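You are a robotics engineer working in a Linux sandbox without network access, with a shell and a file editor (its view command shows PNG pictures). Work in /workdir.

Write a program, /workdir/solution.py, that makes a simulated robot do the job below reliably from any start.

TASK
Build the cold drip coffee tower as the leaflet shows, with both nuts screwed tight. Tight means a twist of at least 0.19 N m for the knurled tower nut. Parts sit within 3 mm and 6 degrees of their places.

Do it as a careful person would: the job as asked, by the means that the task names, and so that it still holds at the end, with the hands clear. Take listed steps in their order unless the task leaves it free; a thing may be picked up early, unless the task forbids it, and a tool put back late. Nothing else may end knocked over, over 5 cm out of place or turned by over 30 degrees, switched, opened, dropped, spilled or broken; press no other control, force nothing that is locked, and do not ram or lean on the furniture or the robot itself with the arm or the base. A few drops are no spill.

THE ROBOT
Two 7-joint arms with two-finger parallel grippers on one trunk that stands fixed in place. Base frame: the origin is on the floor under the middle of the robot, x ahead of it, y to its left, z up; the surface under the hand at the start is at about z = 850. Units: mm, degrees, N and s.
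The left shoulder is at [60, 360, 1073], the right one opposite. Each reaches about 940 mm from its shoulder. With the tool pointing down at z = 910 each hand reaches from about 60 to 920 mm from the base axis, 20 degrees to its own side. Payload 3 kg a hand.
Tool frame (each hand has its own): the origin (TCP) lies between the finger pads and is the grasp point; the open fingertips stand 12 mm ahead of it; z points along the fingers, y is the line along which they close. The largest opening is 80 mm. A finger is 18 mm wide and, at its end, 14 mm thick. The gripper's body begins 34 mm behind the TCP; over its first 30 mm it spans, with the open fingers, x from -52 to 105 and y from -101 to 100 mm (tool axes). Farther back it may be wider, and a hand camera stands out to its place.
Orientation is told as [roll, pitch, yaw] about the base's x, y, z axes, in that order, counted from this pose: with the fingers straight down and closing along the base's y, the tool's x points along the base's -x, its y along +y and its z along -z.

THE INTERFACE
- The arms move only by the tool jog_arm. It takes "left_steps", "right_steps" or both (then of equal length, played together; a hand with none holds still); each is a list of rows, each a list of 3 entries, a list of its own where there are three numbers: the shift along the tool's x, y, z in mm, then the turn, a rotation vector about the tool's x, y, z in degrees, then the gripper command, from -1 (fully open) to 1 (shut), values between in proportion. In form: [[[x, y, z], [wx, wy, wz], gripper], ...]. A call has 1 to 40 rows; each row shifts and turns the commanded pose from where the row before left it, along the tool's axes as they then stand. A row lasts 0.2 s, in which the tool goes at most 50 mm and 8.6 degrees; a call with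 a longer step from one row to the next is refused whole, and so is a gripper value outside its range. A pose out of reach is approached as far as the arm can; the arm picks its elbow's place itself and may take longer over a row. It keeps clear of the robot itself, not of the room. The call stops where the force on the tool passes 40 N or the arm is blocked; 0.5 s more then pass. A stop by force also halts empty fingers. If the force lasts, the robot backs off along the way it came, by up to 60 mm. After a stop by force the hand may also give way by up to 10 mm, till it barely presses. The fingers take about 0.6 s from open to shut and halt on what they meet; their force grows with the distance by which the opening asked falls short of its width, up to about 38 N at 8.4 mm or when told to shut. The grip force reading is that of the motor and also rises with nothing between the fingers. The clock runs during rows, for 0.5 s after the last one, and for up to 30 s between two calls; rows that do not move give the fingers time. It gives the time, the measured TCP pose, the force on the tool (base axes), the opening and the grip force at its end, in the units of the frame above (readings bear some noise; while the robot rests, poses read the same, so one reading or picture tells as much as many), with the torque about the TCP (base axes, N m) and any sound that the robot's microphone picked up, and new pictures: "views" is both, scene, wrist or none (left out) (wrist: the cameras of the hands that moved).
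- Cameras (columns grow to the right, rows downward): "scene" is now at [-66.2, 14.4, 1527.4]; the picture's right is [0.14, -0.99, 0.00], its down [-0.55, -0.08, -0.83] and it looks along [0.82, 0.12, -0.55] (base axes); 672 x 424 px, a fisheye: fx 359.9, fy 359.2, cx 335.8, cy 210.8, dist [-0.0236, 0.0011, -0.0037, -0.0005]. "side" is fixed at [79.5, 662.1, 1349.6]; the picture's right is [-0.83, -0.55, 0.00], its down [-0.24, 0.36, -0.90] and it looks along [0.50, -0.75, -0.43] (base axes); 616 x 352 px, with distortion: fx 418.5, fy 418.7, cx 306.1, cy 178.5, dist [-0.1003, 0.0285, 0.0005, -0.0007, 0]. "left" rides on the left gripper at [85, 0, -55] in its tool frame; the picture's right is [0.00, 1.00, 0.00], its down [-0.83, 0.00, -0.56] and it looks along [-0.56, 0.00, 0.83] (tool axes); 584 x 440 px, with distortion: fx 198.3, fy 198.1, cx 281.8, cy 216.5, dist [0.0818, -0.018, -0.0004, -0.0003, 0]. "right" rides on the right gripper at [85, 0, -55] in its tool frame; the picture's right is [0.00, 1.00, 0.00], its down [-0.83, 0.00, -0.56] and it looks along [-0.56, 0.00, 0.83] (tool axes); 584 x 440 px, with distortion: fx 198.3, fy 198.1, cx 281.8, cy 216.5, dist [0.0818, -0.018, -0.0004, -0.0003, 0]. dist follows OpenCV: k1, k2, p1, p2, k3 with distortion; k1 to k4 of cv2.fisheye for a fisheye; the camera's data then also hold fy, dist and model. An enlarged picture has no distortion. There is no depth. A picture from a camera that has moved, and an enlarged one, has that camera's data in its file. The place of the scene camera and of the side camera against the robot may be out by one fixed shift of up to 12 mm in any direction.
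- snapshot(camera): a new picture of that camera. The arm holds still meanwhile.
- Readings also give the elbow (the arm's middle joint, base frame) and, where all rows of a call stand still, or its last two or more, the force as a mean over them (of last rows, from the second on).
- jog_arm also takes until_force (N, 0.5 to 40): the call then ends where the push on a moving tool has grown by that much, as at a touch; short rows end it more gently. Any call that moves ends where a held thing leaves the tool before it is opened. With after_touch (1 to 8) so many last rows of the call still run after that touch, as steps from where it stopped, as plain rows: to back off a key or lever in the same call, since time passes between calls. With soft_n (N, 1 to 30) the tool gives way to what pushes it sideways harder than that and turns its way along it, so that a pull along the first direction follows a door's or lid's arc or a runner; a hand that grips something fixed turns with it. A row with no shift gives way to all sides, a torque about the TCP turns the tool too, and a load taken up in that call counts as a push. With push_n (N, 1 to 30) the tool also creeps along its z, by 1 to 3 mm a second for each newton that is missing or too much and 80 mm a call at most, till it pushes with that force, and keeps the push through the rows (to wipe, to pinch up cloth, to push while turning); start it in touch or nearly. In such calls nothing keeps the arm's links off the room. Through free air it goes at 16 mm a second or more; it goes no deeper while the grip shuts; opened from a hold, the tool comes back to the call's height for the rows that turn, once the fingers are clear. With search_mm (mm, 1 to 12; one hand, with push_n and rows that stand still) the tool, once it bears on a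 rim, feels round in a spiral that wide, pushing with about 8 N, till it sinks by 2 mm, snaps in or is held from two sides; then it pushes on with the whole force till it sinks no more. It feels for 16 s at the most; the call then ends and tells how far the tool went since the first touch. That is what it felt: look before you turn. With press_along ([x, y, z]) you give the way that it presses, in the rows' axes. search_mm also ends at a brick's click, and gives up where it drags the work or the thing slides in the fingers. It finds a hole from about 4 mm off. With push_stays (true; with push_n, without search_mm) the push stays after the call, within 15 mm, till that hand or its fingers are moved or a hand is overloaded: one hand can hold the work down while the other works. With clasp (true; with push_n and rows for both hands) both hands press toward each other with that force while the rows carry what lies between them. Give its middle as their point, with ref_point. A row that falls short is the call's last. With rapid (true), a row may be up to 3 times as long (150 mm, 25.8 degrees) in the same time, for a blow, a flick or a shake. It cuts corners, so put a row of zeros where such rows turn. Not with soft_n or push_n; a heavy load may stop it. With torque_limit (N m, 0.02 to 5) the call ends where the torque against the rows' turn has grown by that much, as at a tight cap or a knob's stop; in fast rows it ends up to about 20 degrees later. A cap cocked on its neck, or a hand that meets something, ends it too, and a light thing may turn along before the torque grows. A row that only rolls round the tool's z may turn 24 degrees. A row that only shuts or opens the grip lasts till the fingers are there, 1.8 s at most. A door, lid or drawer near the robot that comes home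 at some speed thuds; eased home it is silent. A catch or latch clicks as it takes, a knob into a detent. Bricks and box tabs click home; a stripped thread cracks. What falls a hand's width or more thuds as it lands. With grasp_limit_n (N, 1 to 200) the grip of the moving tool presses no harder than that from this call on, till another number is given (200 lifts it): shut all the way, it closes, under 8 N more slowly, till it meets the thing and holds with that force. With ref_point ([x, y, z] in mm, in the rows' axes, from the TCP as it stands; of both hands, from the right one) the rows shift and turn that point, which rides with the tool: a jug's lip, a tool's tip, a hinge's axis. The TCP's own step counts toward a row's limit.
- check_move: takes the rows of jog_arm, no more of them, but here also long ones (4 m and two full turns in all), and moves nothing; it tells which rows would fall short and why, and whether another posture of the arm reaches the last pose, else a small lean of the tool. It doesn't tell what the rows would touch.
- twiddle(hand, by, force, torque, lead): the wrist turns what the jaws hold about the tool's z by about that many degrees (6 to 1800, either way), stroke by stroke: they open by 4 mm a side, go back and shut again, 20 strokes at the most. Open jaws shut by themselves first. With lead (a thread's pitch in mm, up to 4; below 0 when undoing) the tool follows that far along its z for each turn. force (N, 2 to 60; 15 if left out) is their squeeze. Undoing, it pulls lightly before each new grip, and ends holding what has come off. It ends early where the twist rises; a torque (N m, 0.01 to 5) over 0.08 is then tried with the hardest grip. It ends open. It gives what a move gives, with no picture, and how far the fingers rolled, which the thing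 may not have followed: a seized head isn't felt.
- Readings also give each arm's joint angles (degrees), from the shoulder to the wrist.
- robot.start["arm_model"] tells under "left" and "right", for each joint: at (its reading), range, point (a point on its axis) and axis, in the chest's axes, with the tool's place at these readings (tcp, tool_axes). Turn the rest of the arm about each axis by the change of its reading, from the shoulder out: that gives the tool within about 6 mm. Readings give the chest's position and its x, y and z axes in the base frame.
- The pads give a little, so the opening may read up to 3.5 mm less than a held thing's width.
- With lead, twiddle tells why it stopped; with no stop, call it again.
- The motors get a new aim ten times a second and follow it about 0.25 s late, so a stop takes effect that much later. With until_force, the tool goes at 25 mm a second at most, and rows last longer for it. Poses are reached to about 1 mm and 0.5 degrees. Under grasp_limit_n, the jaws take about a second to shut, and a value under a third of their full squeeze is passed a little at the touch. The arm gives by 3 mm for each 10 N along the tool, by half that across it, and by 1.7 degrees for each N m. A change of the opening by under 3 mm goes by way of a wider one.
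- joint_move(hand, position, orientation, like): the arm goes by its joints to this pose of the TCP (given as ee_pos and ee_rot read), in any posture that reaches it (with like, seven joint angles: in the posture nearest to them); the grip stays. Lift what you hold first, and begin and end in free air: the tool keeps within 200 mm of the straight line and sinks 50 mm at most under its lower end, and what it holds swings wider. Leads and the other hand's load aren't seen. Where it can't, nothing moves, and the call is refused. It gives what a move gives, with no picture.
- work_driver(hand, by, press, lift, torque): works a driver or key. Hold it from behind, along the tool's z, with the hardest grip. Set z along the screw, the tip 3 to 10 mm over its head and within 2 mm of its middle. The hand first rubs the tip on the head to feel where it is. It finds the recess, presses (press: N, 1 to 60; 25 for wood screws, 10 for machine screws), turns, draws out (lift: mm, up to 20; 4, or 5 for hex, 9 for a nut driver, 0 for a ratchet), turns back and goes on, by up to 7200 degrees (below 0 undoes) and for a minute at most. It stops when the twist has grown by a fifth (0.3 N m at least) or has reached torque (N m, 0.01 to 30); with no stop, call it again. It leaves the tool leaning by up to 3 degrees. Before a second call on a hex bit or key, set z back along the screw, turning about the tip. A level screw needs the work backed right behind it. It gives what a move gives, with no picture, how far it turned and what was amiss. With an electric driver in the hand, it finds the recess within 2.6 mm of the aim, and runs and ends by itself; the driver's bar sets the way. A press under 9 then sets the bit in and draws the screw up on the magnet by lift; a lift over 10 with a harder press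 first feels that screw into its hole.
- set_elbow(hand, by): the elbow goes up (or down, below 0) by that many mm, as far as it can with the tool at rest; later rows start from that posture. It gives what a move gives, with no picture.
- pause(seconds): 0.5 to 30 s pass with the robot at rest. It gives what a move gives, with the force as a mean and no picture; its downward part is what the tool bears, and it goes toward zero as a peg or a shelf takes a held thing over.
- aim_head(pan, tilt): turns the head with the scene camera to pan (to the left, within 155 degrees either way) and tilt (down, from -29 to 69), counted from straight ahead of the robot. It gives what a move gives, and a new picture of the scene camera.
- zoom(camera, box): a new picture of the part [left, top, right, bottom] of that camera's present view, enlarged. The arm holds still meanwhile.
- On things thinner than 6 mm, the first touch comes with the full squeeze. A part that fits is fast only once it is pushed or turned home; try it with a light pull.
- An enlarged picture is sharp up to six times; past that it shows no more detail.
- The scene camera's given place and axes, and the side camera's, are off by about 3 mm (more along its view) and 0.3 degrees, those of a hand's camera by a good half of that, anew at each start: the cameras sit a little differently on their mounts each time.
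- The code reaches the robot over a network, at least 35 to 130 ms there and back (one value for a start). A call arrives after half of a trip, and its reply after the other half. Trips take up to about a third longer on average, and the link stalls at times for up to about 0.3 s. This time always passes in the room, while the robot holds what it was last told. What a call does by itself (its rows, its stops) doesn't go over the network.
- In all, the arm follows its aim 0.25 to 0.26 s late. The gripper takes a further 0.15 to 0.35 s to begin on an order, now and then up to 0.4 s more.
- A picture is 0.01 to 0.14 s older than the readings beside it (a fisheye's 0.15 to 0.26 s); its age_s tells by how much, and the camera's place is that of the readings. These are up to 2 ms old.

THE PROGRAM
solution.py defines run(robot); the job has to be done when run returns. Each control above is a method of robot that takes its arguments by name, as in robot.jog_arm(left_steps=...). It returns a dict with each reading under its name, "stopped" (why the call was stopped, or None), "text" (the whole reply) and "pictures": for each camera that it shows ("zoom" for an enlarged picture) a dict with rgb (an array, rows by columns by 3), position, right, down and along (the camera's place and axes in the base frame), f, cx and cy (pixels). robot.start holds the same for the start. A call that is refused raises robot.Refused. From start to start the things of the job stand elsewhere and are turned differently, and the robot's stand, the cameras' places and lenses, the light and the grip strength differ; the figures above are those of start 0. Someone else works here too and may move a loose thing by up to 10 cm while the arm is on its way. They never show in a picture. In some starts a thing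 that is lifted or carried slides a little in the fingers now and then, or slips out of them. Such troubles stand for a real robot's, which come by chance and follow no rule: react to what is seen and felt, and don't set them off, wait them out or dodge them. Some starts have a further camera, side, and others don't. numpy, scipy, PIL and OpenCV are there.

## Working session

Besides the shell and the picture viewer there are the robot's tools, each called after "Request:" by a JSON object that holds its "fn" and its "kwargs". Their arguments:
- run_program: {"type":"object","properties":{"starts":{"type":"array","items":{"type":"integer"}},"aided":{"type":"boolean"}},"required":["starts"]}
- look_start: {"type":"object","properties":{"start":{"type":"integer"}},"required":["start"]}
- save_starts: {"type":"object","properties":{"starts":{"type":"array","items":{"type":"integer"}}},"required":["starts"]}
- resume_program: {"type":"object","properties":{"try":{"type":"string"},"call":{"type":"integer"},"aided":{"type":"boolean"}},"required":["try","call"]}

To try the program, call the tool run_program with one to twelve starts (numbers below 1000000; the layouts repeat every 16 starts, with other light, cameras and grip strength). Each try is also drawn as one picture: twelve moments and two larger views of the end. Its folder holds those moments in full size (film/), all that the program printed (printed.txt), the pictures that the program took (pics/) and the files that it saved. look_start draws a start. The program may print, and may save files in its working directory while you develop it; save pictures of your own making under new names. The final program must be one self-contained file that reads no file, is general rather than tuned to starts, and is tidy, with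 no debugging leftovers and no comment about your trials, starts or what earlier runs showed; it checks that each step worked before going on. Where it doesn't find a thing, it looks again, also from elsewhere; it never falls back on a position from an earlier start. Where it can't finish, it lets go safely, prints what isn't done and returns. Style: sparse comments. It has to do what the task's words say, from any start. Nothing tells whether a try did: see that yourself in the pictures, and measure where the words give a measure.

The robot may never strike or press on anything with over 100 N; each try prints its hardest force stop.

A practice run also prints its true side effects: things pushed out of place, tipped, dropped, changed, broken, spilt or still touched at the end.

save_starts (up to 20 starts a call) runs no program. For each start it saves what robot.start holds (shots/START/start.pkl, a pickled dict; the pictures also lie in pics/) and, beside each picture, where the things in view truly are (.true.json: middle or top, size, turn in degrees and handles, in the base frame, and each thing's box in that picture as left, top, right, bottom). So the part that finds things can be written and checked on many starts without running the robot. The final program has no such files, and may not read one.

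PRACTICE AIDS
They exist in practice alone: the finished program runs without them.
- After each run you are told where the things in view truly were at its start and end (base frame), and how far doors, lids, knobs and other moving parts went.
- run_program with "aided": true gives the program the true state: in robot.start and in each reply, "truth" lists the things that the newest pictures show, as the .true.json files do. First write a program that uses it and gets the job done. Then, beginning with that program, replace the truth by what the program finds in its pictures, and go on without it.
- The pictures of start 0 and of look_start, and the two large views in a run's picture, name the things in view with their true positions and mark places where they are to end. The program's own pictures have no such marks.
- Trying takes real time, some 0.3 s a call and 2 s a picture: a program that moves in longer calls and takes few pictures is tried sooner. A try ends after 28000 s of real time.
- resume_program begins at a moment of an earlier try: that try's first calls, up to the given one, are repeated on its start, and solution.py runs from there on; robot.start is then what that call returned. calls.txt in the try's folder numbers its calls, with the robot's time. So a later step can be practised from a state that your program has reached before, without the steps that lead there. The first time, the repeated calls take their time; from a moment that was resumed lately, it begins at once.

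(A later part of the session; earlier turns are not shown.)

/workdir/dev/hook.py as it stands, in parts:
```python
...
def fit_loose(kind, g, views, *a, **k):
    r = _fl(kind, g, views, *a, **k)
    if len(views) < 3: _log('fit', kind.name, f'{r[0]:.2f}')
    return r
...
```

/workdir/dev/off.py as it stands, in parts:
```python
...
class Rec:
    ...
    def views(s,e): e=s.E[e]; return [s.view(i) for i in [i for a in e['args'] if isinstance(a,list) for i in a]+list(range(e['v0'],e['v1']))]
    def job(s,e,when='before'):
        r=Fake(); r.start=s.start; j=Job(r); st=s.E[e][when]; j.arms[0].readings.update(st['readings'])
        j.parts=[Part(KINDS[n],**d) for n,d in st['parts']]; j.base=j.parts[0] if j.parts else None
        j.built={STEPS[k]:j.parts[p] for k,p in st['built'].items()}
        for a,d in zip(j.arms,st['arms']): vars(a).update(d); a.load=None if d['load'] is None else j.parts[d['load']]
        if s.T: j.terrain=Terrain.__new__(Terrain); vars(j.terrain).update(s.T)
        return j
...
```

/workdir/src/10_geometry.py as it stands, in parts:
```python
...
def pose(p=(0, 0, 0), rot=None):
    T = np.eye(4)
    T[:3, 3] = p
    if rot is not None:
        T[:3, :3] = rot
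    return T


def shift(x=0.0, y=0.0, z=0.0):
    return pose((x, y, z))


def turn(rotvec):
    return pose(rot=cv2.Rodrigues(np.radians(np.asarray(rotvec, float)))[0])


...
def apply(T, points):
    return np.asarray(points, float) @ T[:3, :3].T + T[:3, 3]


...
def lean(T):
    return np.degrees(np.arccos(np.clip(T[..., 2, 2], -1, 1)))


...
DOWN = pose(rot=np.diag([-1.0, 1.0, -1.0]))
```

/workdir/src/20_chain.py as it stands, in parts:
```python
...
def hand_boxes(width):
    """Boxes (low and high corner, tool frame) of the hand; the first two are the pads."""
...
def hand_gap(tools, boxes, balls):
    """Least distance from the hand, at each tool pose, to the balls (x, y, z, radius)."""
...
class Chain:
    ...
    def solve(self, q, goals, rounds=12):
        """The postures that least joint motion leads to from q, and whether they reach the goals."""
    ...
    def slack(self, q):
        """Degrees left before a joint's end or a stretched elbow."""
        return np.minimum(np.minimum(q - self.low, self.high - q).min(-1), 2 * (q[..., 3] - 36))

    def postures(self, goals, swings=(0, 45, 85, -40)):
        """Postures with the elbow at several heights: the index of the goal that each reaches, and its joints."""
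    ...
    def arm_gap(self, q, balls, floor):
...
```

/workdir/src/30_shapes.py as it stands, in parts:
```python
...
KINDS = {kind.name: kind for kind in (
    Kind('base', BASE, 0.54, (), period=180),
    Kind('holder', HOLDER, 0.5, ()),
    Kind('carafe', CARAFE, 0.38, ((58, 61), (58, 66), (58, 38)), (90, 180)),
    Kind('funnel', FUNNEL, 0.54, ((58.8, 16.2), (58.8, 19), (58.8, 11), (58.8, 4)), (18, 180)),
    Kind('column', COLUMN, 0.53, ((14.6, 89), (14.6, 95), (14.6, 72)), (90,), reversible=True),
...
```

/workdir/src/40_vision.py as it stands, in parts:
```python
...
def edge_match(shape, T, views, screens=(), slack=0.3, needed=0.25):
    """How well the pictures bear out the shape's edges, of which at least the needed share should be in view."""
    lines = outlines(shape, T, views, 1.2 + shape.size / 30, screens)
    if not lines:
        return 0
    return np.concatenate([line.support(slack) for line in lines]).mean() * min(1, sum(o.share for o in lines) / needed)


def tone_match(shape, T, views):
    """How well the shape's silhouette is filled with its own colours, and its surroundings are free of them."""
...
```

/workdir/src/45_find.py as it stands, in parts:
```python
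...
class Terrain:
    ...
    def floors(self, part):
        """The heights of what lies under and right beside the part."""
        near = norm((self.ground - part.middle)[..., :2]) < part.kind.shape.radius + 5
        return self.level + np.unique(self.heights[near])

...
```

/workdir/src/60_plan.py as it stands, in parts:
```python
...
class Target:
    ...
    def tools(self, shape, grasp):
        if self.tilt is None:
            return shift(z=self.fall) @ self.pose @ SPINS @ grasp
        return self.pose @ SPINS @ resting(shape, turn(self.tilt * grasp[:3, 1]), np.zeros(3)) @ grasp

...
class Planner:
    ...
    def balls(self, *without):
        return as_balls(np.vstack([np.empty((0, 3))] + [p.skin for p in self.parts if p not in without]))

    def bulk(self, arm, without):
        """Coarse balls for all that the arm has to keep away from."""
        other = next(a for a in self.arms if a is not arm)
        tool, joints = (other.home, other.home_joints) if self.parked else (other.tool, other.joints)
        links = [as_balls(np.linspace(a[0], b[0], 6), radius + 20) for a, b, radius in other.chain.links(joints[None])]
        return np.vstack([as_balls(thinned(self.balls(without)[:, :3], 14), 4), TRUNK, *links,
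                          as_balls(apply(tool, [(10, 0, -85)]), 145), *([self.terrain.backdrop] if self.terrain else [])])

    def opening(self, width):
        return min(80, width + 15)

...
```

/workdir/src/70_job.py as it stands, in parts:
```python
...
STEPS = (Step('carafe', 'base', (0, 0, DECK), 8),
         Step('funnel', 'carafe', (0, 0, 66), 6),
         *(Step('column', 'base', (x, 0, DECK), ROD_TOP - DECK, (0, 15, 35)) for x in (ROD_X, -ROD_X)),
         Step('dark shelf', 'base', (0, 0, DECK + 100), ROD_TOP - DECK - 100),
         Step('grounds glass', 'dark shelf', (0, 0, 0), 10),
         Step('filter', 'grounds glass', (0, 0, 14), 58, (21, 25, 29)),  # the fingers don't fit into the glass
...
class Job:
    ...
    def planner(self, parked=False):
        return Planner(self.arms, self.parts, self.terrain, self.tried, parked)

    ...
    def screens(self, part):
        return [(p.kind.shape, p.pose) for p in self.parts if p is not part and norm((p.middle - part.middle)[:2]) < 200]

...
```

```bash
cd /workdir; cat > /tmp/y.py <<'EOF'
exec(open('/workdir/dev/off.py').read())
R=Rec('023_start14'); e=[i for i,e in enumerate(R.E) if e['name']=='choose_grip'][-1]; j=R.job(e); st=STEPS[0]
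part=next(p for p in j.loose if p.kind.name==st.name); pl=j.planner(True); out=[]
SP=np.array([turn(a*Z) for a in range(0,360,5)])
for (width,height),pitch in itertools.product(((58,61),(58,66),(58,72)),(0,10,-10,20,-20,30,-30,40,-40,50,-50,60,-60,70,-70)):
    grasp=shift(z=height)@turn(pitch*Y)@DOWN@shift(z=-3); tools=part.pose@SP@grasp
    ways=[tools@shift(z=-b) for b in (15,40,80)]+[shift(z=50)@tools]; boxes=hand_boxes(pl.opening(width))
    g=[np.min([hand_gap(T,boxes,b) for T in (tools,*ways)],0) for b in (pl.balls(part),pl.terrain.backdrop)]
    for arm in j.arms:
        idx,q=arm.chain.postures(tools,(0,45,85,120,-40,-80))
        if not len(idx): continue
        G=[]; S=[]
        for W in (tools,tools@shift(z=-80),shift(z=40)@tools,shift(z=124)@tools):
            p,r=arm.chain.solve(q,W[idx]); G.append(arm.chain.arm_gap(p,pl.bulk(arm,part),pl.level+20)); S.append(np.where(r,arm.chain.slack(p),-50))
        G=np.array(G); S=np.array(S)
        for k,i in enumerate(idx): out.append((min(G[:3,k].min(),g[0][i],g[1][i],S[:3,k].min()),height,pitch,arm.side,i*5,g[0][i].round(),g[1][i].round(),G[:,k].round(),S[:,k].round(),q[k].round()))
for o in sorted(out,key=lambda o:-o[0])[:16]: print(round(o[0]),*o[1:])
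EOF
python3 /tmp/y.py; grep -n -m12 -E "observe|search|fit " runs/023_start16/log.txt | cut -c1-150; python3 - <<'EOF'
exec(open('/workdir/dev/off.py').read())
R=Rec('023_start16'); e=next(i for i,e in enumerate(R.E) if e['name']=='fit_in'); j=R.job(e)
print([(p.kind.name,round(lean(p.pose))) for p in j.parts])
EOF
```

```text
9 66 70 right 250 9.0 11.0 [13. 80. 13. 20.] [41. 52. 46. 47.] [-1. 58. 31. 74. 73. 33. 59.]
9 66 70 right 250 9.0 11.0 [13. 80. 13. 20.] [46. 57. 50. 50.] [ 23.  53.  -7.  74. 100.  50.  58.]
9 66 70 right 250 9.0 11.0 [13. 79. 12. 20.] [42. 53. 46. 48.] [ 37.  57. -27.  74. 113.  59.  61.]
9 72 70 right 250 9.0 13.0 [13. 80. 12. 21.] [42. 52. 46. 47.] [-0. 57. 31. 74. 73. 33. 60.]
9 72 70 right 250 9.0 13.0 [13. 80. 13. 22.] [46. 57. 50. 49.] [ 24.  53.  -7.  74. 100.  50.  59.]
9 72 70 right 250 9.0 13.0 [13. 79. 12. 22.] [43. 53. 47. 48.] [ 37.  56. -27.  75. 113.  59.  61.]
9 72 60 left 105 11.0 9.0 [10. 74. 15. 45.] [43. 48. 41. 33.] [ 4. 56. 24. 72. 58. 37. 75.]
9 72 60 left 105 11.0 9.0 [15. 76. 17. 45.] [45. 53. 46. 38.] [ 25.  54. -10.  70.  86.  51.  70.]
9 72 60 left 105 11.0 9.0 [12. 76. 17. 45.] [42. 52. 45. 39.] [ 37.  57. -30.  70. 100.  60.  70.]
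9 72 -60 left 285 11.0 9.0 [10. 74. 15. 45.] [43. 54. 47. 54.] [   4.   56.   24.   72.   58.   37. -105.]
9 72 -60 left 285 11.0 9.0 [15. 76. 17. 45.] [45. 56. 49. 55.] [  25.   54.  -10.   70.   86.   51. -110.]
9 72 -60 left 285 11.0 9.0 [12. 76. 17. 45.] [42. 52. 45. 51.] [  37.   57.  -30.   70.  100.   60. -110.]
6 72 60 right 255 19.0 8.0 [ 6. 63.  6. 32.] [45. 52. 46. 38.] [ 26.  54. -10.  70.  86.  51.  70.]
6 72 -60 right 75 19.0 8.0 [ 6. 63.  6. 32.] [45. 56. 49. 55.] [  26.   54.  -10.   70.   86.   51. -110.]
6 66 60 left 105 6.0 6.0 [11. 71. 13. 42.] [43. 48. 41. 34.] [ 4. 56. 24. 71. 58. 37. 74.]
6 66 60 left 105 6.0 6.0 [16. 75. 16. 42.] [45. 53. 46. 39.] [ 25.  54. -10.  70.  86.  51.  69.]
95:  78  113.5    > observe E9 right ('part', 14, 'carafe') []
97:  79  113.5     fit carafe 1.03
98:  79  113.5    < observe 0.2s True d[ 1.39  0.9  -0.06] r[ 0.01 -0.12  0.  ] [ 765.3 -238.7  850.4] lean 0.1 yaw -0.0 TRUE-EST [-0.3 -1.3 -0.4] til
100:  80  116.8    > observe E10 right ('part', 14, 'carafe') [48]
102:  81  116.8     fit carafe 0.96
103:  81  116.8    < observe 0.3s True d[-0.01 -0.04 -0.04] r[-0.08 -0.01  0.  ] [ 765.3 -238.8  850.3] lean 0.1 yaw -0.0 TRUE-EST [-0.3 -1.3 -0.3] ti
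[('base', 0), ('valve', 2), ('bung', 0), ('nut', 0), ('pale shelf', 1), ('column', 0), ('grounds glass', 0), ('tank', 0), ('dark shelf', 0), ('column', 0), ('lid', 14), ('column', 0), ('nut', 0), ('column', 0), ('carafe', 0), ('spreader', 0), ('filter', 0), ('holder', 0), ('funnel', 170)]
```

```bash
cd /workdir; dev/lg 023_start15 | sed -n '/filter/,$p' | cut -c1-170 | head -30; grep -n "in the way" runs/023_start15/log.txt | head -1; cat dev/ep.py
```

```text
 308 402.7 > fit_in E96 ('step' 6 'filter')
 308 402.7 < choose_grip right part [505. -206.7 857.5] lean 0.0 yaw -0.0 grasp [0. 0. 51.] lean 180.0 yaw 150.0 tool [505. -206.7 908.5] lean 180.0 yaw 150.0 q [19. -7. 
 311 406.8 < observe True d[0.31 0.07 0.15] r[0.02 0.01 0.] [505.3 -206.6 857.6] lean 0.0 yaw -0.0 TE [-0.3 0.6 -0.1] tilt 0 yaw -89.0
 313 410.0 < observe False d[0. 0. 0.] r[-0. -0. -0.] [505.3 -206.6 857.6] lean 0.0 yaw -0.0 TE [57.7 -10.4 -0.1] tilt 0 yaw -91.0
 322 424.5 < search_near 
 322 424.5 > fit_in E103 ('step' 6 'filter')
 322 424.5 < choose_grip right part [563. -217.2 858.1] lean 0.0 yaw -0.0 grasp [0. 0. 51.] lean 180.0 yaw -30.0 tool [563. -217.2 909.1] lean 180.0 yaw -30.0 q [16. 2. 0
 324 430.2 < observe False d[0. 0. 0.] r[-0. 0. 0.] [563. -217.2 858.1] lean 0.0 yaw -0.0 TE [-0. 0.2 -0.6] tilt 0 yaw -91.0
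 331 438.7 < search_near 
 331 438.7 > fit_in E109 ('step' 6 'filter')
 331 438.7 < choose_grip right part [562.7 -217.4 858.3] lean 0.0 yaw 0.0 grasp [0. 0. 51.] lean 180.0 yaw -30.0 tool [562.7 -217.4 909.3] lean 180.0 yaw -30.0 q [16. 2. 
 333 443.6 < observe False d[0. 0. 0.] r[-0. 0. -0.] [562.7 -217.4 858.3] lean 0.0 yaw 0.0 TE [0.3 0.4 -0.8] tilt 0 yaw -91.0
 340 452.1 < search_near 
 340 452.1 > fit_in E115 ('step' 6 'filter')
 340 452.1 < choose_grip right part [562.8 -217.3 858.3] lean 0.0 yaw 0.0 grasp [0. 0. 51.] lean 180.0 yaw -30.0 tool [562.8 -217.3 909.3] lean 180.0 yaw -30.0 q [16. 2. 
 342 457.1 < observe False d[0. 0. 0.] r[-0. -0. 0.] [562.8 -217.3 858.3] lean 0.0 yaw 0.0 TE [0.2 0.3 -0.8] tilt 0 yaw -91.0
 349 465.5 < search_near 
 349 465.5 > fit_in E121 ('step' 6 'filter')
 349 465.5 < choose_grip right part [562.8 -217.3 858.] lean 0.0 yaw -0.0 grasp [0. 0. 51.] lean 180.0 yaw -30.0 tool [562.8 -217.3 909.] lean 180.0 yaw -30.0 q [16. 2. 0
 351 470.6 < observe False d[0. 0. 0.] r[0. 0. -0.] [562.8 -217.3 858.] lean 0.0 yaw -0.0 TE [0.2 0.3 -0.5] tilt 0 yaw -91.0
 358 479.9 < search_near 
 358 479.9 > fit_in E127 ('step' 6 'filter')
 358 479.9 < choose_grip right part [562.8 -217.5 858.] lean 0.0 yaw 0.0 grasp [0. 0. 51.] lean 180.0 yaw -30.0 tool [562.8 -217.5 909.] lean 180.0 yaw -30.0 q [16. 2. 0.
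 360 484.7 < observe False d[0. 0. 0.] r[0. -0. 0.] [562.8 -217.5 858.] lean 0.0 yaw 0.0 TE [0.2 0.5 -0.5] tilt 0 yaw -91.0
 367 493.2 < search_near 
 367 493.2 > fit_in E133 ('step' 6 'filter')
 367 493.2 < choose_grip right part [562.8 -217.4 858.1] lean 0.0 yaw 0.0 grasp [0. 0. 51.] lean 180.0 yaw -30.0 tool [562.8 -217.4 909.1] lean 180.0 yaw -30.0 q [16. 2. 
 369 498.2 < observe False d[0. 0. 0.] r[0. 0. -0.] [562.8 -217.4 858.1] lean 0.0 yaw 0.0 TE [0.2 0.4 -0.6] tilt 0 yaw -91.0
 376 506.6 < search_near 
 376 506.6 > fit_in E139 ('step' 6 'filter')
182: 121  178.1    ! insert Trouble('something is in the way of the funnel')
# ep.py RUN E1,E2,.. [size] [raw]: the views of these episodes with the fitted outlines
exec(open('/workdir/dev/off.py').read())
R=Rec(sys.argv[1] if '_' in sys.argv[1] else sys.argv[1]+'_*'); ims=[]; size=int(sys.argv[3]) if len(sys.argv)>3 else 300
for e in map(int,sys.argv[2].split(',')):
    j=R.job(e,'after'); E=R.E[e]; V=R.views(e); items=[]
    for a in E['args']:
        if isinstance(a,tuple) and a[0]=='part' and E['name']!='search_near': p=j.parts[a[1]]; items=[(p.kind.shape,p.pose)]
    if E['name']=='observe': V=V[-1:]
    if E['name']=='refit_tower': items=[(j.tower,j.base.pose)]
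    if E['name']=='search_near': items=[(p.kind.shape,p.pose) for p in j.parts]
    for v in V:
        if E['name']=='refit_hold': a=j.arms[E['args'][0]=='right']; items=[(a.load.kind.shape,v.tool@a.hold)]
        im=draw(v,[] if 'raw' in sys.argv else items,size=size,gain=1.3,step=1.5); cv2.putText(im,f'E{e} v{v.id}',(2,12),0,.4,(255,255,0)); ims.append(im)
grid(ims,min(len(ims),1500//size))
```

```bash
cd /workdir; cat src/40_vision.py
```

```text
# ---------------------------------------------------------------- pictures

# Ranges of lightness, warmth and greenness (log units, against the counter).
TONES = {'black': ((-4, -0.6), (-0.06, 0.2), (-0.09, 0.11)), 'steel': ((-1.25, 0.5), (0.035, 0.17), (-0.04, 0.06)),
         'cream': ((-0.4, 0.8), (0.09, 0.25), (0, 0.1)), 'glass': ((-1, 0.2), (-0.22, 0.08), (0.085, 0.3)),
         'walnut': ((-2.2, -0.4), (0.28, 0.85), (-0.2, 0.03)), 'beech': ((-0.9, 0.4), (0.45, 0.88), (0.09, 0.3)),
         'brass': ((-3, 0.6), (0.7, 4), (0.33, 3)), 'red': ((-2.2, 0.1), (0.7, 2), (-1.2, -0.25)),
         'tray': ((-1.4, -0.05), (-0.13, -0.025), (0.02, 0.085)), 'shade': ((-4, -0.85), (-0.7, -0.09), (-0.2, 0.4)),
         'name plate': ((-4, 1), (0.45, 4), (-1, 3)),
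         'counter': ((-0.8, 0.6), (-0.06, 0.045), (-0.035, 0.04)), 'sink': ((-1.3, -0.22), (0.05, 0.3), (-0.02, 0.12))}


def hues(rgb):
    r, g, b = np.moveaxis(np.log(cv2.GaussianBlur(rgb.astype('f'), (0, 0), 0.8) + 4), -1, 0)
    return np.dstack([(r + g + b) / 3, r - b, 2 * g - r - b])


def sample(image, uv):
    """The image at the pixels uv (..., 2); zero outside."""
    flat = np.zeros((-(-uv[..., 0].size // 1024) * 1024 or 1024, 2), 'f')
    flat[:uv[..., 0].size] = uv.reshape(-1, 2)
    values = cv2.remap(image, flat.reshape(-1, 1024, 2), None, cv2.INTER_LINEAR)
    return values.reshape(len(flat), *image.shape[2:])[:uv[..., 0].size].reshape(uv.shape[:-1] + image.shape[2:])


class View:
    """A picture without distortion, with its camera's pose and the hand that is in it."""

    def __init__(self, rgb, camera, f, centre, tool, width, cast):
        self.rgb, self.camera, self.f, self.centre = rgb, camera, f, np.array(centre)
        self.tool, self.width, self.cast = tool, width, cast
        self.cache = {}

    @property
    def eye(self):
        return self.camera[:3, 3]

    def project(self, points):
        p = (points - self.eye) @ self.camera[:3, :3]
        return p[..., :2] / np.maximum(p[..., 2:], 1) * self.f + self.centre

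    def scale(self, point):
        """Pixels per mm there."""
        return self.f / max((point - self.eye) @ self.camera[:3, 2], 20)

    def sees(self, points):
        """Which points are in the picture and not behind the hand."""
        shown = sample(self.filled, self.project(points)) > 0
        eye = apply(inv(self.tool), self.eye)
        rays = apply(inv(self.tool), points[shown]) - eye + 1e-9
        free = np.ones(len(rays), bool)
        for low, high in hand_boxes(self.width)[:7]:
            a, b = (low - eye) / rays, (high - eye) / rays
            enter, leave = np.minimum(a, b).max(1), np.maximum(a, b).min(1)
            free &= (enter > leave) | (enter > 0.995) | (leave < 0)
        shown[shown] = free
        return shown

    @cached_property
    def filled(self):
        return cv2.erode(cv2.dilate(self.rgb.any(2).astype('B'), np.ones((5, 5))), np.ones((11, 11)), borderValue=0)

    @cached_property
    def tones(self):
        colour = hues(self.rgb)
        colour -= np.float32([np.percentile(colour[self.filled > 0][::7, 0], 80), *self.cast])
        colour = cv2.GaussianBlur(colour, (0, 0), 1.2)
        return {name: cv2.inRange(colour, *zip(*ranges)) // 255 for name, ranges in TONES.items()}

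    @cached_property
    def edges(self):
        """Edge strength (0 to 1 whatever the contrast) times the cosine and sine of twice the edge's angle."""
        r, g, b = np.moveaxis(self.rgb.astype('f') / 100, -1, 0)
        xx = yy = xy = 0
        for channel, blur in (((r + g + b) / 3, 0.8), (0.8 * (r - b), 1.1), (0.8 * (2 * g - r - b), 1.3)):
            dy, dx = np.gradient(cv2.GaussianBlur(channel, (0, 0), blur))
            xx, yy, xy = xx + dx * dx, yy + dy * dy, xy + dx * dy
        slope = np.sqrt(xx + yy)
        ridge = np.maximum(slope - 0.7 * cv2.GaussianBlur(slope, (0, 0), 2.5), 0)
        grain = np.percentile(slope[self.filled > 0][::7], 30)
        strength = self.filled * ridge / (cv2.dilate(ridge, np.ones((5, 5))) + 1.2 * grain + 1e-3)
        return (np.dstack([xx - yy, 2 * xy]) * (strength / (xx + yy + 1e-12))[..., None]).astype('f')

    def soft_edges(self, pixels):
        """The edges, blurred by that much, in thousandths."""
        level = int(np.clip(round(2 * np.log2(pixels)), 0, 8))
        if level not in self.cache:
            blur = 2 ** (level / 2)
            self.cache[level] = (1000 * blur * cv2.GaussianBlur(self.edges, (0, 0), blur)).astype(np.int16)
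        return self.cache[level]


# ---------------------------------------------------------------- fitting shapes to pictures

FIXED = 0.01


def nudged(T, frame, twist):
    """T shifted and turned by the twist, about the frame's origin and along its axes."""
    return frame @ pose(twist[:3]) @ turn(twist[3:]) @ inv(frame) @ T


class Outline:
    """A shape's edges as one view should show them."""

    def __init__(self, shape, T, view, step, screens=()):
        points, tangents = shape.edges(apply(inv(T), view.eye), step)
        points, tangents = apply(T, points), tangents @ T[:3, :3].T
        shown = view.sees(points)
        for other, at in screens:
            shown &= ~other.hides(apply(inv(at), points), apply(inv(at), view.eye))
        self.view, self.points, self.share = view, points[shown], shown.mean()
        self.uv = view.project(self.points)
        self.normals = unit(view.project(self.points + 0.1 * tangents[shown]) - self.uv)[:, ::-1] * (1, -1)
        nx, ny = self.normals.T
        self.doubled = np.column_stack([nx * nx - ny * ny, 2 * nx * ny]).astype('f')
        self.scale = view.scale(self.points.mean(0)) if shown.any() else 1

    def flow(self, frame):
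        """Pixels moved (points by 2 by 6) per mm and degree of a twist."""
        axes = frame[:3, :3].T
        moves = np.concatenate([np.broadcast_to(axes, (len(self.points), 3, 3)),
                                np.radians(np.cross(axes, self.points[:, None] - frame[:3, 3]))], 1)
        return 10 * (self.view.project(self.points[:, None] + 0.1 * moves) - self.uv[:, None]).transpose(0, 2, 1)

    def evidence(self, offsets):
        field = sample(self.view.edges, self.uv[:, None] + offsets[:, None] * self.normals[:, None])
        strength = norm(field) + 1e-6
        return strength * np.maximum((field * self.doubled[:, None]).sum(-1) / strength, 0) ** 4

    def support(self, slack=0.3):
        return self.evidence(np.linspace(-1, 1, 5) * (0.7 + slack * self.scale)).max(1, initial=0)


def outlines(shape, T, views, step, screens=()):
    middle = apply(T, shape.middle)
    near = [v for v in views if (np.abs(v.project(middle) - np.divide(v.rgb.shape[1::-1], 2))
                                 < np.divide(v.rgb.shape[1::-1], 2) + 1.5 * shape.size * v.scale(middle)).all()]
    return [o for o in (Outline(shape, T, v, step, screens) for v in near) if len(o.points) > 12]


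def pull(lines, flows, reach, spread, offset):
    """The step of the unknowns that draws the outlines onto the edges within reach (mm)."""
    terms = []
    for line, flow in zip(lines, flows):
        width = max(reach * line.scale, 0.9)
        offsets = np.linspace(-3, 3, int(np.clip(6 * width, 11, 61))) * width
        terms.append((np.einsum('nk,nkj->nj', line.normals, flow), offsets, line.evidence(offsets) ** 2, width))
    stiffness = np.diag(1 / np.square(spread))
    step = np.zeros(len(spread))
    for _ in range(5):
        A, b = stiffness.copy(), -stiffness @ offset
        for J, offsets, evidence, width in terms:
            weight = evidence * np.exp(-0.5 * ((offsets - (J @ step)[:, None]) / width) ** 2)
            target = weight @ offsets / (weight.sum(1) + 1e-9)
            trust = weight.max(1) / (weight.max(1) + 0.1) / (4 * width ** 2)
            A += (J.T * trust) @ J
            b += (J.T * trust) @ target
        step = np.linalg.solve(A, b)
    return step


def polish(shape, T, views, spread, frame=None, screens=(), reaches=(1.5, 0.8, 0.4, 0.2)):
    """The pose near T that fits best; spread is how far (mm and degrees along the frame's axes) T may be out."""
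    frame = pose(apply(T, shape.middle)) if frame is None else frame
    twist = np.zeros(6)
    for reach in reaches:
        lines = outlines(shape, nudged(T, frame, twist), views, 1.2 + shape.size / 30, screens)
        twist += pull(lines, [line.flow(frame) for line in lines], reach, spread, twist)
    return nudged(T, frame, twist)


def seek(shape, T, views, spread, frame=None, screens=(), blurs=(2.5, 1.5, 0.8), tries=600):
    """A wider search by ever closer random trials. Gives the pose and a rough measure of its fit."""
    frame = pose(apply(T, shape.middle)) if frame is None else frame
    random, twist, scatter, best = np.random.default_rng(0), np.zeros(6), np.array(spread, float), 0
    for blur in blurs:
        lines = outlines(shape, nudged(T, frame, twist), views, 3 + shape.size / 15, screens)
        if not lines:
            return T, 0
        flows = [line.flow(frame).reshape(-1, 6).T.astype('f') for line in lines]
        steps = np.zeros((1, 6))
        for _ in range(2):
            steps = np.vstack([steps, steps[random.integers(len(steps), size=tries // 2)]
                               + random.normal(size=(tries // 2, 6)) * scatter])
            fits = sum(sample(line.view.soft_edges(blur * line.scale),
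                              line.uv.astype('f') + (steps.astype('f') @ flow).reshape(len(steps), -1, 2))
                       .reshape(len(steps), -1) @ line.doubled.ravel() for line, flow in zip(lines, flows))
            fits = fits / 1000 / sum(len(line.points) for line in lines)
            order = np.argsort(0.003 * (((twist + steps) / spread) ** 2).sum(1) - fits)[:6]
            steps, best, scatter = steps[order], fits[order[0]], 0.62 * scatter
        twist += steps[0]
    return nudged(T, frame, twist), best


def edge_match(shape, T, views, screens=(), slack=0.3, needed=0.25):
    """How well the pictures bear out the shape's edges, of which at least the needed share should be in view."""
    lines = outlines(shape, T, views, 1.2 + shape.size / 30, screens)
    if not lines:
        return 0
    return np.concatenate([line.support(slack) for line in lines]).mean() * min(1, sum(o.share for o in lines) / needed)


def tone_match(shape, T, views):
    """How well the shape's silhouette is filled with its own colours, and its surroundings are free of them."""
    middle, skin, grain = apply(T, shape.middle), apply(T, shape.skin), (shape.size + 9) / 24
    canvas = (np.dstack(np.mgrid[:49, :49]) - 24) * grain
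    brush = cv2.getStructuringElement(cv2.MORPH_ELLIPSE, (2 * int(1 + 4 / grain) + 1,) * 2)
    inside, around = [np.zeros(20)], [np.zeros(20)]
    for view in views:
        along = unit(middle - view.eye)
        across = np.linalg.svd(along[None])[2][1:]
        rays = skin - view.eye
        dots = rays @ across.T * norm(middle - view.eye) / np.maximum(rays @ along, 1)[:, None] / grain + 24.5
        mask = np.zeros((49, 49), 'B')
        mask[tuple(np.clip(dots, 0, 48).astype(int).T)] = 1
        wide = cv2.dilate(mask, brush)
        mask, points = cv2.erode(wide, brush), middle + canvas @ across
        shown, own = view.sees(points), np.max([sample(view.tones[t], view.project(points)) for t in shape.tones], 0)
        inside.append(own[shown & (mask > 0)])
        around.append(own[shown & (wide > cv2.dilate(mask, np.ones((3, 3))))])
    return np.concatenate(inside).mean() * (1 - np.concatenate(around).mean())


def top_view(views, level):
    """Pictures taken from one place, joined into one that looks straight down."""
    eye, grain = views[0].eye, 0.9
    low, high = np.array([230, eye[1] - 520]), np.array([1130, eye[1] + 520])
    x, y = np.mgrid[high[0]:low[0]:-grain, high[1]:low[1]:-grain]
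    ground, joined = np.dstack([x, y, np.full_like(x, level)]), np.zeros(x.shape + (3,), 'f')
    for view in sorted(views, key=lambda v: v.f):
        uv = view.project(ground).astype('f')
        inside = cv2.remap(view.filled, uv, None, cv2.INTER_NEAREST) > 0
        tile = cv2.remap(view.rgb.astype('f'), uv, None, cv2.INTER_LINEAR) + 0.01
        shared = inside & (joined[..., 1] > 0)
        gain = np.median(joined[shared] / tile[shared]) if shared.sum() > 200 else 1
        joined[inside] = gain * tile[inside]
    camera = pose(eye, np.column_stack([-Y, -X, -Z]))
    return View(np.ceil(joined.clip(0, 255)).astype('B'), camera, (eye[2] - level) / grain, (high - eye[:2])[::-1] / grain, views[0].tool,
                views[0].width, views[0].cast)


def counter_cast(views):
    """Warmth and greenness of the counter: the commonest colour among the light pixels."""
    pixels = []
    for view in views:
        colour = cv2.blur(hues(view.rgb), (5, 5))[view.filled > 0][::11]
        pixels.append(colour[colour[:, 0] > np.percentile(colour[:, 0], 55), 1:])
    pixels = np.vstack(pixels)
    counts = np.histogram2d(*pixels.T, bins=120, range=[(-0.6, 0.6)] * 2)[0]
    cast = np.array(np.unravel_index(cv2.GaussianBlur(counts, (0, 0), 1.5).argmax(), counts.shape)) / 100 - 0.595
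    return np.median(pixels[norm(pixels - cast) < 0.04], 0)
```

```bash
cd /workdir; dev/mv 023_start15 114 126 | cut -c1-230; grep -E "> observe|fit filter" runs/023_start15/log.txt | awk '$1>=310 && $1<=334' | cut -c1-80; python3 dev/ep.py 023_start15 99,106 500
```

```text
114 jog_a r 1 [468.2 28.4 869.8] [0.2 0.0 165.1] F [1.3 -0.4 1.4] w 56.7 
115 jog_a r 9 [469.9 27.5 993.5] [0.2 0.0 165.1] F [0.3 -0.1 0.3] w 56.7 
116 joint r 0 [396.6 -25.2 1307.9] [3.0 2.4 155.8] F [0.1 0.1 -0.2] w 56.7 
117 joint r 0 [610.3 82.4 1155.3] [0.0 -0.1 135.0] F [-0.1 -1.0 0.0] w 56.7 
118 < refit_hold d[-0.24 -0.13 -0.35] r[0.14 0.67 0.] TE [0.1 -0.9 0.1] tilt 0 yaw 155.0
119 < refit_tower True d[0.69 0.31 0.01] r[-0.02 -0.02 0.16] [610.7 83.5 849.8] lean 0.0 yaw 180.0
120 joint r 0 [611.2 82.5 1155.2] [0.1 -0.8 135.0] F [-0.6 1.0 -0.5] w 56.7 
121 jog_a r 5 uf5 [613.5 80.7 989.3] [-0.2 -0.5 135.1] F [0.5 -0.1 -0.3] w 56.7 stopped in row 5 (right hand): the
121 ! insert Trouble('something is in the way of the funnel')
122 jog_a r 11 [612.7 81.7 1159.4] [0.2 -0.7 135.2] F [-0.2 0.2 -0.7] w 56.7 
122 ! fit_in Trouble('something is in the way of the funnel')
123 joint r 0 [609.9 82.4 1155.2] [0.1 -0.7 30.2] F [1.0 0.1 -0.9] w 56.7 
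124 < refit_hold d[0.06 -0.04 0.01] r[0.03 0.14 0.] TE [-0.6 -0.6 0.2] tilt 1 yaw 50.0
125 < refit_tower True d[-0.23 -0.18 -0.02] r[-0.01 -0.02 -0.21] [610.5 83.3 849.8] lean 0.0 yaw 179.8
126 joint r 0 [609.9 82.6 1155.4] [0.1 -0.7 30.2] F [-0.1 -0.1 0.2] w 56.7 
 310  406.8    > observe E99 right ('part', 1, 'filter') []
 311  406.8     fit filter 1.04
 312  410.0    > observe E100 right ('part', 1, 'filter') [102]
 313  410.0     fit filter 0.38
 323  430.2    > observe E106 right ('part', 18, 'filter') []
 324  430.2     fit filter 0.48
 332  443.6    > observe E112 right ('part', 18, 'filter') []
 333  443.6     fit filter 0.47
```

View /workdir/pics/s.png

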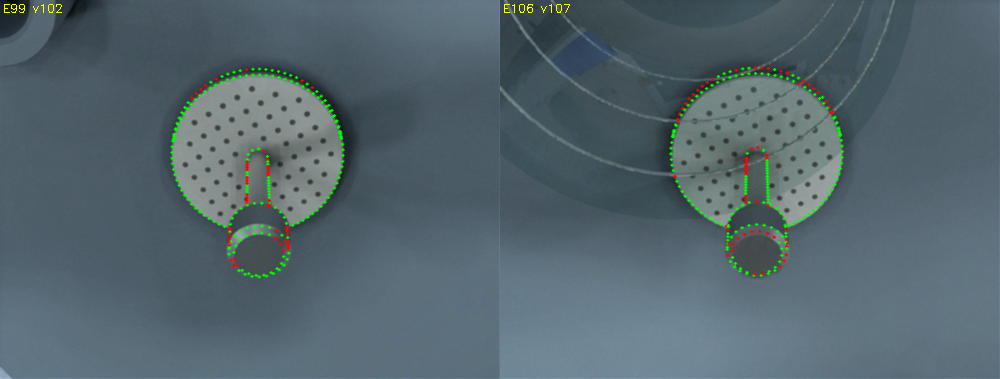

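```bash
cd /workdir; grep -E "^ 12[1-9] .* \. " runs/023_start15/log.txt | sed -E 's/ +/ /g' | cut -c1-420; grep -h "stopped in row" runs/019*/log.txt runs/020*/log.txt runs/023*/log.txt | grep -v "torque grew" | sed -E 's/ +/ /g' | cut -c1-200; cat dev/reobs.py
```

```text
 121 178.1 . jog_a r 5 {'until_force': 5} [613.5, 80.7, 989.3] [-0.2, -0.5, 135.1] F [0.5, -0.1, -0.3] T [-0.02, -0.01, 0.01] w 56.7 stopped in row 5 (right hand): the force on the tool changed by as much as was asked; the commanded pose now lies on the row's line, as far along as the tool got 
 122 180.9 . jog_a r 11 [612.7, 81.7, 1159.4] [0.2, -0.7, 135.2] F [-0.2, 0.2, -0.7] T [0.0, -0.01, 0.01] w 56.7 
 123 184.2 . joint r 0 [609.9, 82.4, 1155.2] [0.1, -0.7, 30.2] F [1.0, 0.1, -0.9] T [0.0, 0.01, -0.02] w 56.7 
 126 185.3 . joint r 0 [609.9, 82.6, 1155.4] [0.1, -0.7, 30.2] F [-0.1, -0.1, 0.2] T [-0.01, 0.02, -0.03] w 56.7 
 127 193.0 . jog_a r 5 {'until_force': 5} [613.0, 83.5, 974.5] [0.1, -0.7, 30.3] F [0.3, 0.1, 0.8] T [0.01, 0.0, 0.0] w 56.7 
 353 481.6 . jog_a r 8 {'until_force': 6} [679.2, -63.5, 1132.1] [-0.1, -15.6, 14.8] F [2.8, -0.1, -1.5] T [-0.01, -0.09, 0.0] w 14.0 stopped in row 2 (right hand): the force on the tool changed by as
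 364 494.3 . jog_a r 8 {'until_force': 6} [679.9, -61.5, 1125.4] [-0.2, -15.1, 14.7] F [3.2, -1.2, -1.2] T [-0.04, -0.11, 0.01] w 14.0 stopped in row 3 (right hand): the force on the tool changed by a
 515 1061.7 . jog_a r 10 {'until_force': 4} [481.7, -282.2, 890.9] [-14.8, 25.1, -31.4] F [0.1, 0.2, 0.6] T [0.01, -0.03, 0.01] w 30.8 stopped in row 10 (right hand): the force on the tool changed by 
 189 264.9 . jog_a l 11 {'until_force': 6} [524.5, -41.2, 1056.4] [-0.2, -59.5, -155.5] F [0.6, 1.9, -1.3] T [0.02, -0.01, -0.02] w 14.9 stopped in row 4 (left hand): the force on the tool changed by 
 200 282.7 . jog_a l 11 {'until_force': 6} [525.1, -41.0, 974.4] [-0.6, -60.0, -155.2] F [-2.5, -0.2, -2.0] T [0.01, 0.03, 0.02] w 14.9 stopped in row 8 (left hand): the force on the tool changed by a
 337 443.9 . jog_a r 9 [699.3, -22.2, 985.0] [-0.2, -15.0, 135.1] F [0.0, -0.3, 0.6] T [0.0, -0.02, 0.01] w 0.1 stopped in row 9 (right hand): the held thing left the tool; the commanded pose is now t
 435 573.1 . jog_a l 8 [476.1, 264.7, 985.2] [-0.1, 0.2, -60.0] F [0.0, 0.1, -0.5] T [0.0, -0.01, -0.01] w 0.1 stopped in row 8 (left hand): the held thing left the tool; the commanded pose is now the
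 123 177.3 . jog_a r 12 {'until_force': 4} [700.1, -159.0, 899.7] [0.1, 44.9, -60.0] F [0.2, -0.6, 0.2] T [0.04, 0.0, 0.01] w 73.4 stopped in row 12 (right hand): the force on the tool changed by as m
 125 178.8 . jog_a r 11 {'until_force': 4} [698.2, -156.2, 895.9] [0.1, 44.8, -60.0] F [1.0, -1.2, -0.3] T [0.0, 0.02, -0.04] w 73.4 stopped in row 3 (right hand): the force on the tool changed by as 
 387 545.9 . jog_a l 8 {'until_force': 6} [709.0, -6.5, 1136.6] [0.0, -15.0, -42.6] F [0.5, -0.1, -1.1] T [0.05, -0.05, -0.01] w 14.1 stopped in row 2 (left hand): the force on the tool changed by as 
 398 559.8 . jog_a l 8 {'until_force': 6} [710.5, -6.8, 1085.9] [0.0, -15.1, -42.6] F [-2.4, -0.2, -1.3] T [-0.04, -0.03, -0.02] w 14.1 stopped in row 6 (left hand): the force on the tool changed by a
 409 572.5 . jog_a l 8 {'until_force': 6} [710.7, -7.1, 1121.2] [-0.1, -15.6, -42.6] F [0.0, 0.6, -0.7] T [0.02, 0.03, 0.02] w 14.0 stopped in row 3 (left hand): the force on the tool changed by as mu
 420 583.9 . jog_a l 8 {'until_force': 6} [711.3, -7.5, 1142.7] [0.1, -16.0, -42.7] F [-3.8, 0.9, -0.8] T [0.01, -0.01, 0.01] w 14.0 stopped in row 2 (left hand): the force on the tool changed by as m
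 431 594.4 . jog_a l 8 {'until_force': 6} [712.4, -7.3, 1158.0] [0.0, -17.0, -42.7] F [-5.7, -1.1, -5.0] T [-0.11, -0.01, 0.0] w 14.2 stopped in row 2 (left hand): the force on the tool changed by as 
 528 890.6 . jog_a l 17 {'until_force': 3} [489.4, 79.1, 866.6] [0.1, 0.1, -90.1] F [0.6, 0.3, 0.3] T [-0.01, 0.02, -0.03] w 24.6 stopped in row 14 (left hand): the force on the tool changed by as muc
 418 525.6 . jog_a l 8 [744.5, 190.3, 1072.4] [0.0, -14.9, -105.1] F [-0.4, 0.0, 0.0] T [0.03, 0.0, 0.01] w 0.2 stopped in row 8 (left hand): the held thing left the tool; the commanded pose is now th
 524 1071.2 . jog_a r 5 [604.0, -40.9, 1144.7] [-0.9, 0.7, 86.8] F [-0.1, 0.5, 0.2] T [0.02, -0.06, 0.01] w 0.0 stopped in row 5 (right hand): the held thing left the tool; the commanded pose is now t
 820 1252.2 . jog_a l 17 {'until_force': 3} [582.3, -152.2, 875.1] [0.2, -24.0, 2.2] F [0.1, 0.1, 1.4] T [0.04, -0.03, -0.03] w 12.7 stopped in row 16 (left hand): the force on the tool changed by as 
 422 560.1 . jog_a l 8 [745.4, 141.9, 1053.7] [-0.1, -14.9, -104.9] F [-0.2, -0.9, 0.5] T [0.02, -0.03, 0.02] w 0.1 stopped in row 8 (left hand): the held thing left the tool; the commanded pose is no
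 121 178.1 . jog_a r 5 {'until_force': 5} [613.5, 80.7, 989.3] [-0.2, -0.5, 135.1] F [0.5, -0.1, -0.3] T [-0.02, -0.01, 0.01] w 56.7 stopped in row 5 (right hand): the force on the tool changed by as 
 233 342.4 . jog_a l 17 {'until_force': 3} [626.3, -180.1, 873.3] [-0.1, 0.2, -135.1] F [-0.3, 0.4, -0.4] T [0.0, 0.02, -0.02] w 58.8 stopped in row 15 (left hand): the force on the tool changed by as
# replays observe episodes: reobs.py RUN [names]
exec(open('/workdir/dev/off.py').read())
cv2.setNumThreads(1)
for run in sys.argv[1].split(','):
  R=Rec(run if '_' in run else run+'_*')
  for i,e in enumerate(R.E):
    if e['name']=='observe' and (len(sys.argv)<3 or e['args'][1][2] in sys.argv[2:] or str(i) in sys.argv[2:]):
        j=R.job(i); V=R.views(i); a=j.arms[e['args'][0]=='right']; p=j.parts[e['args'][1][1]]; a.look_at=lambda *k:V[-1:]; P=p.pose; t=time.time()
        r=j.observe(a,p,V[:-1]); print(run,i,p.kind.name,len(V),r,f'{merit(p.kind.shape,p.pose,V,j.screens(p))/p.kind.usual:.2f}',(p.pose-P)[:3,3].round(1),f'lean {lean(P):.0f}->{lean(p.pose):.0f} {time.time()-t:.1f}s')
```

```bash
cd /workdir; cat > /tmp/y.py <<'EOF'
import re,glob,numpy as np
from scipy.spatial.transform import Rotation
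for d in sorted(glob.glob('/workdir/runs/02[03]_start*')):
    prev=None
    for l in open(d+'/log.txt'):
        m=re.search(r' \. (joint|jog_a) . \d+ (\{.*\})? ?(\[[^]]*\]) (\[[^]]*\])',l)
        if not m: continue
        p,r=np.array(eval(m[3])),np.array(eval(m[4]))
        if "'until_force': 5" in l and prev[0][2]-p[2]>120:
            z=Rotation.from_euler('xyz',prev[1],True).apply([0,0,-1])
            print(d[-7:],(p-prev[0]).round(1),(z[:2]*(prev[0][2]-p[2])).round(1),prev[1],(r-prev[1]).round(1))
        prev=p,r
EOF
python3 /tmp/y.py; cat > /tmp/y.py <<'EOF'
exec(open('/workdir/dev/off.py').read())
cv2.setNumThreads(1)
import collections
S=collections.defaultdict(list); A=[]
for d in sorted(glob.glob('/workdir/runs/02[03]_start*')+glob.glob('/workdir/runs/019_start[1346]')):
  R=Rec(d.split('/')[-1])
  for i,e in enumerate(R.E):
    if e['name']=='observe':
        j=R.job(i); V=R.views(i); p=j.parts[e['args'][1][1]]; sc=j.screens(p)
        if not V: continue
        Q=R.job(i,'after').parts[e['args'][1][1]].pose; ok=not np.allclose(Q,p.pose)
        if not ok: s,Q=fit_loose(p.kind,[p.pose],V,j.terrain.floors(p),sc,2)
        em,tm=edge_match(p.kind.shape,Q,V[-1:],sc),tone_match(p.kind.shape,Q,V[-1:])
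        if ok: S[p.kind.name].append((em,tm,em*tm**.5/p.kind.usual))
        elif not(d.endswith('t15') and i>110): print(d[-11:],i,p.kind.name,len(V),f'{s:.2f} edge {em:.2f} tone {tm:.2f}')
for k,v in S.items(): v=np.array(v); print(k,KINDS[k].usual,len(v),'edge',np.percentile(v[:,0],[0,10,50]),'tone',np.percentile(v[:,1],[0,10,50]),'score',np.percentile(v[:,2],[0,10,50]))
EOF
python3 /tmp/y.py
```

```text
start10 [ 5.000e-01 -2.000e-01 -2.447e+02] [171.2 -24.9] [  0.1 -45.   -8.4] [ 0.1  0.1 -0.1]
start10 [   0.2    1.9 -180.7] [126.2 -18.3] [-1.000e-01  4.490e+01  1.716e+02] [-0.1  0.   0. ]
start10 [  -1.7    1.  -143.9] [100.9 -14.8] [ -0.1 -45.1  -8.2] [-0.3  0.4  0.2]
start11 [  -0.5   -1.  -245.6] [9.9 5.1] [-1.000e-01  2.600e+00 -1.547e+02] [0.  0.1 0. ]
start11 [   0.5    0.  -181.7] [-2.3 -1.8] [   0.2   -0.9 -154.2] [0. 0. 0.]
start11 [   0.8    0.4 -141.4] [-1.2  0.3] [ 0.4  0.3 40.7] [0. 0. 0.]
_start5 [  -0.7    1.8 -245.5] [-0.9 -2.5] [-0.1  0.6 60.7] [ 0.  -0.1  0. ]
_start5 [  -0.2    0.5 -181.2] [-128.3   -2.2] [-0.2 45.1  0.7] [0. 0. 0.]
_start5 [   0.2    1.3 -143. ] [-2.1 -0. ] [ 0.6  0.6 45.8] [0. 0. 0.]
_start7 [  -0.6   -1.1 -247.3] [174.7  12.5] [  -0.2   45.1 -176.2] [0. 0. 0.]
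_start7 [  -0.8   -0.2 -181. ] [-2.1  1.9] [  0.   -0.9 138.8] [0. 0. 0.]
_start7 [ 1.000e-01 -7.000e-01 -1.421e+02] [1.5 1.3] [ 1.000e-01  8.000e-01 -1.309e+02] [0. 0. 0.]
_start8 [   1.     0.7 -243.3] [171.4  -5.4] [  0.  -44.8  -1.8] [0. 0. 0.]
_start8 [-1.20e+00  1.00e-01 -1.81e+02] [-0.2 -0.3] [ 0.   0.1 58. ] [0. 0. 0.]
_start8 [ 5.000e-01 -1.000e-01 -1.444e+02] [102.2  -4. ] [  0.1 -45.1  -2.4] [-0.1  0.   0. ]
_start9 [   1.     0.3 -246.8] [173.5 -18.9] [  0.5  45.  174.5] [0. 0. 0.]
_start9 [   0.7   -1.4 -180.3] [-1.1  0.2] [  0.3  -0.2 114.5] [0. 0. 0.]
_start9 [  -1.4   -0.5 -144.5] [139.  -12.8] [  1.3  75.  176.1] [0. 0. 0.]
start12 [ 9.00e-01  1.00e-01 -2.46e+02] [-1.1 -0.8] [ 0.1  0.3 56.9] [0. 0. 0.]
start12 [  -1.7    0.4 -181.6] [-0.3 -0.5] [ 0.   0.2 57.4] [0. 0. 0.]
start12 [   0.     0.2 -142.5] [11.5 35.6] [ -0.1 -15.2  72.5] [0. 0. 0.]
start13 [   0.5   -2.3 -245.7] [-2.1  0.6] [  0.    0.5 -16.3] [0. 0. 0.]
start13 [  -3.9   -1.6 -181.3] [-0.6  0.2] [  0.    0.2 -16.3] [ 0.1 -0.5  0. ]
start13 [   0.     2.5 -142.1] [-0.1 -0.5] [ -0.2   0.  -16.6] [-0.1  0.1  0. ]
start15 [   3.2   -1.2 -245.9] [2.4 2.4] [   0.     0.8 -135.5] [ 0.1 -0.3  0. ]
start15 [   2.3   -1.8 -165.9] [-1.8  1.4] [ 1.00e-01 -8.00e-01  1.35e+02] [-0.3  0.3  0.1]
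start15 [   3.1    0.9 -180.9] [1.8 1.4] [ 0.1 -0.7 30.2] [0.  0.  0.1]
start15 [  -1.8   -2.7 -144.2] [35.  -9.7] [ -0.1 -14.6 -15. ] [-0.1  0.   0. ]
start16 [  -1.4   -0.6 -246. ] [-58.3 162.9] [  0.  -44.7 109.7] [0. 0. 0.]
_start2 [  -2.4   -2.4 -246.2] [ 49.6 233.3] [ 1.000e-01  7.560e+01 -1.019e+02] [0.2 0.  0.1]
_start2 [   1.2    0.3 -180.3] [ 0.7 -0.1] [-0.1 -0.2 18.7] [0.1 0.  0. ]
_start2 [  -1.7   -1.2 -142.2] [36.2  2.4] [  0.  -14.8   3.8] [0. 0. 0.]
/019_start1 208 bung 2 0.39 edge 0.08 tone 0.00
/020_start5 10 carafe 2 0.48 edge 0.07 tone 0.17
/020_start7 261 tank 2 0.41 edge 0.09 tone 0.02
/020_start8 228 valve 1 0.19 edge 0.13 tone 0.38
023_start15 100 filter 2 0.38 edge 0.06 tone 0.02
023_start15 106 filter 1 0.47 edge 0.56 tone 0.17
carafe 0.38 31 edge [0.35 0.37 0.44] tone [0.29 0.39 0.62] score [0.55 0.72 0.88]
funnel 0.54 28 edge [0.51 0.54 0.59] tone [0.45 0.52 0.73] score [0.67 0.75 0.97]
column 0.53 112 edge [0.64 0.67 0.71] tone [0.47 0.52 0.67] score [0.87 0.91 1.1 ]
dark shelf 0.5 30 edge [0.52 0.53 0.57] tone [0.55 0.58 0.71] score [0.86 0.88 0.94]
grounds glass 0.31 28 edge [0.27 0.31 0.34] tone [0.43 0.53 0.76] score [0.73 0.83 0.96]
filter 0.5 27 edge [0.5  0.51 0.54] tone [0.63 0.65 0.69] score [0.79 0.84 0.93]
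spreader 0.5 28 edge [0.48 0.5  0.54] tone [0.31 0.35 0.54] score [0.56 0.6  0.8 ]
pale shelf 0.6 28 edge [0.64 0.66 0.68] tone [0.75 0.77 0.78] score [0.93 0.97 1.01]
nut 0.56 56 edge [0.52 0.61 0.65] tone [0.78 0.85 0.88] score [0.87 1.01 1.09]
valve 0.47 32 edge [0.48 0.52 0.58] tone [0.5  0.58 0.75] score [0.78 0.9  1.07]
bung 0.62 27 edge [0.57 0.6  0.65] tone [0.75 0.78 0.84] score [0.82 0.88 0.95]
tank 0.27 25 edge [0.28 0.29 0.33] tone [0.51 0.58 0.7 ] score [0.86 0.89 1.  ]
lid 0.5 24 edge [0.46 0.53 0.57] tone [0.43 0.77 0.87] score [0.66 0.9  1.06]
```

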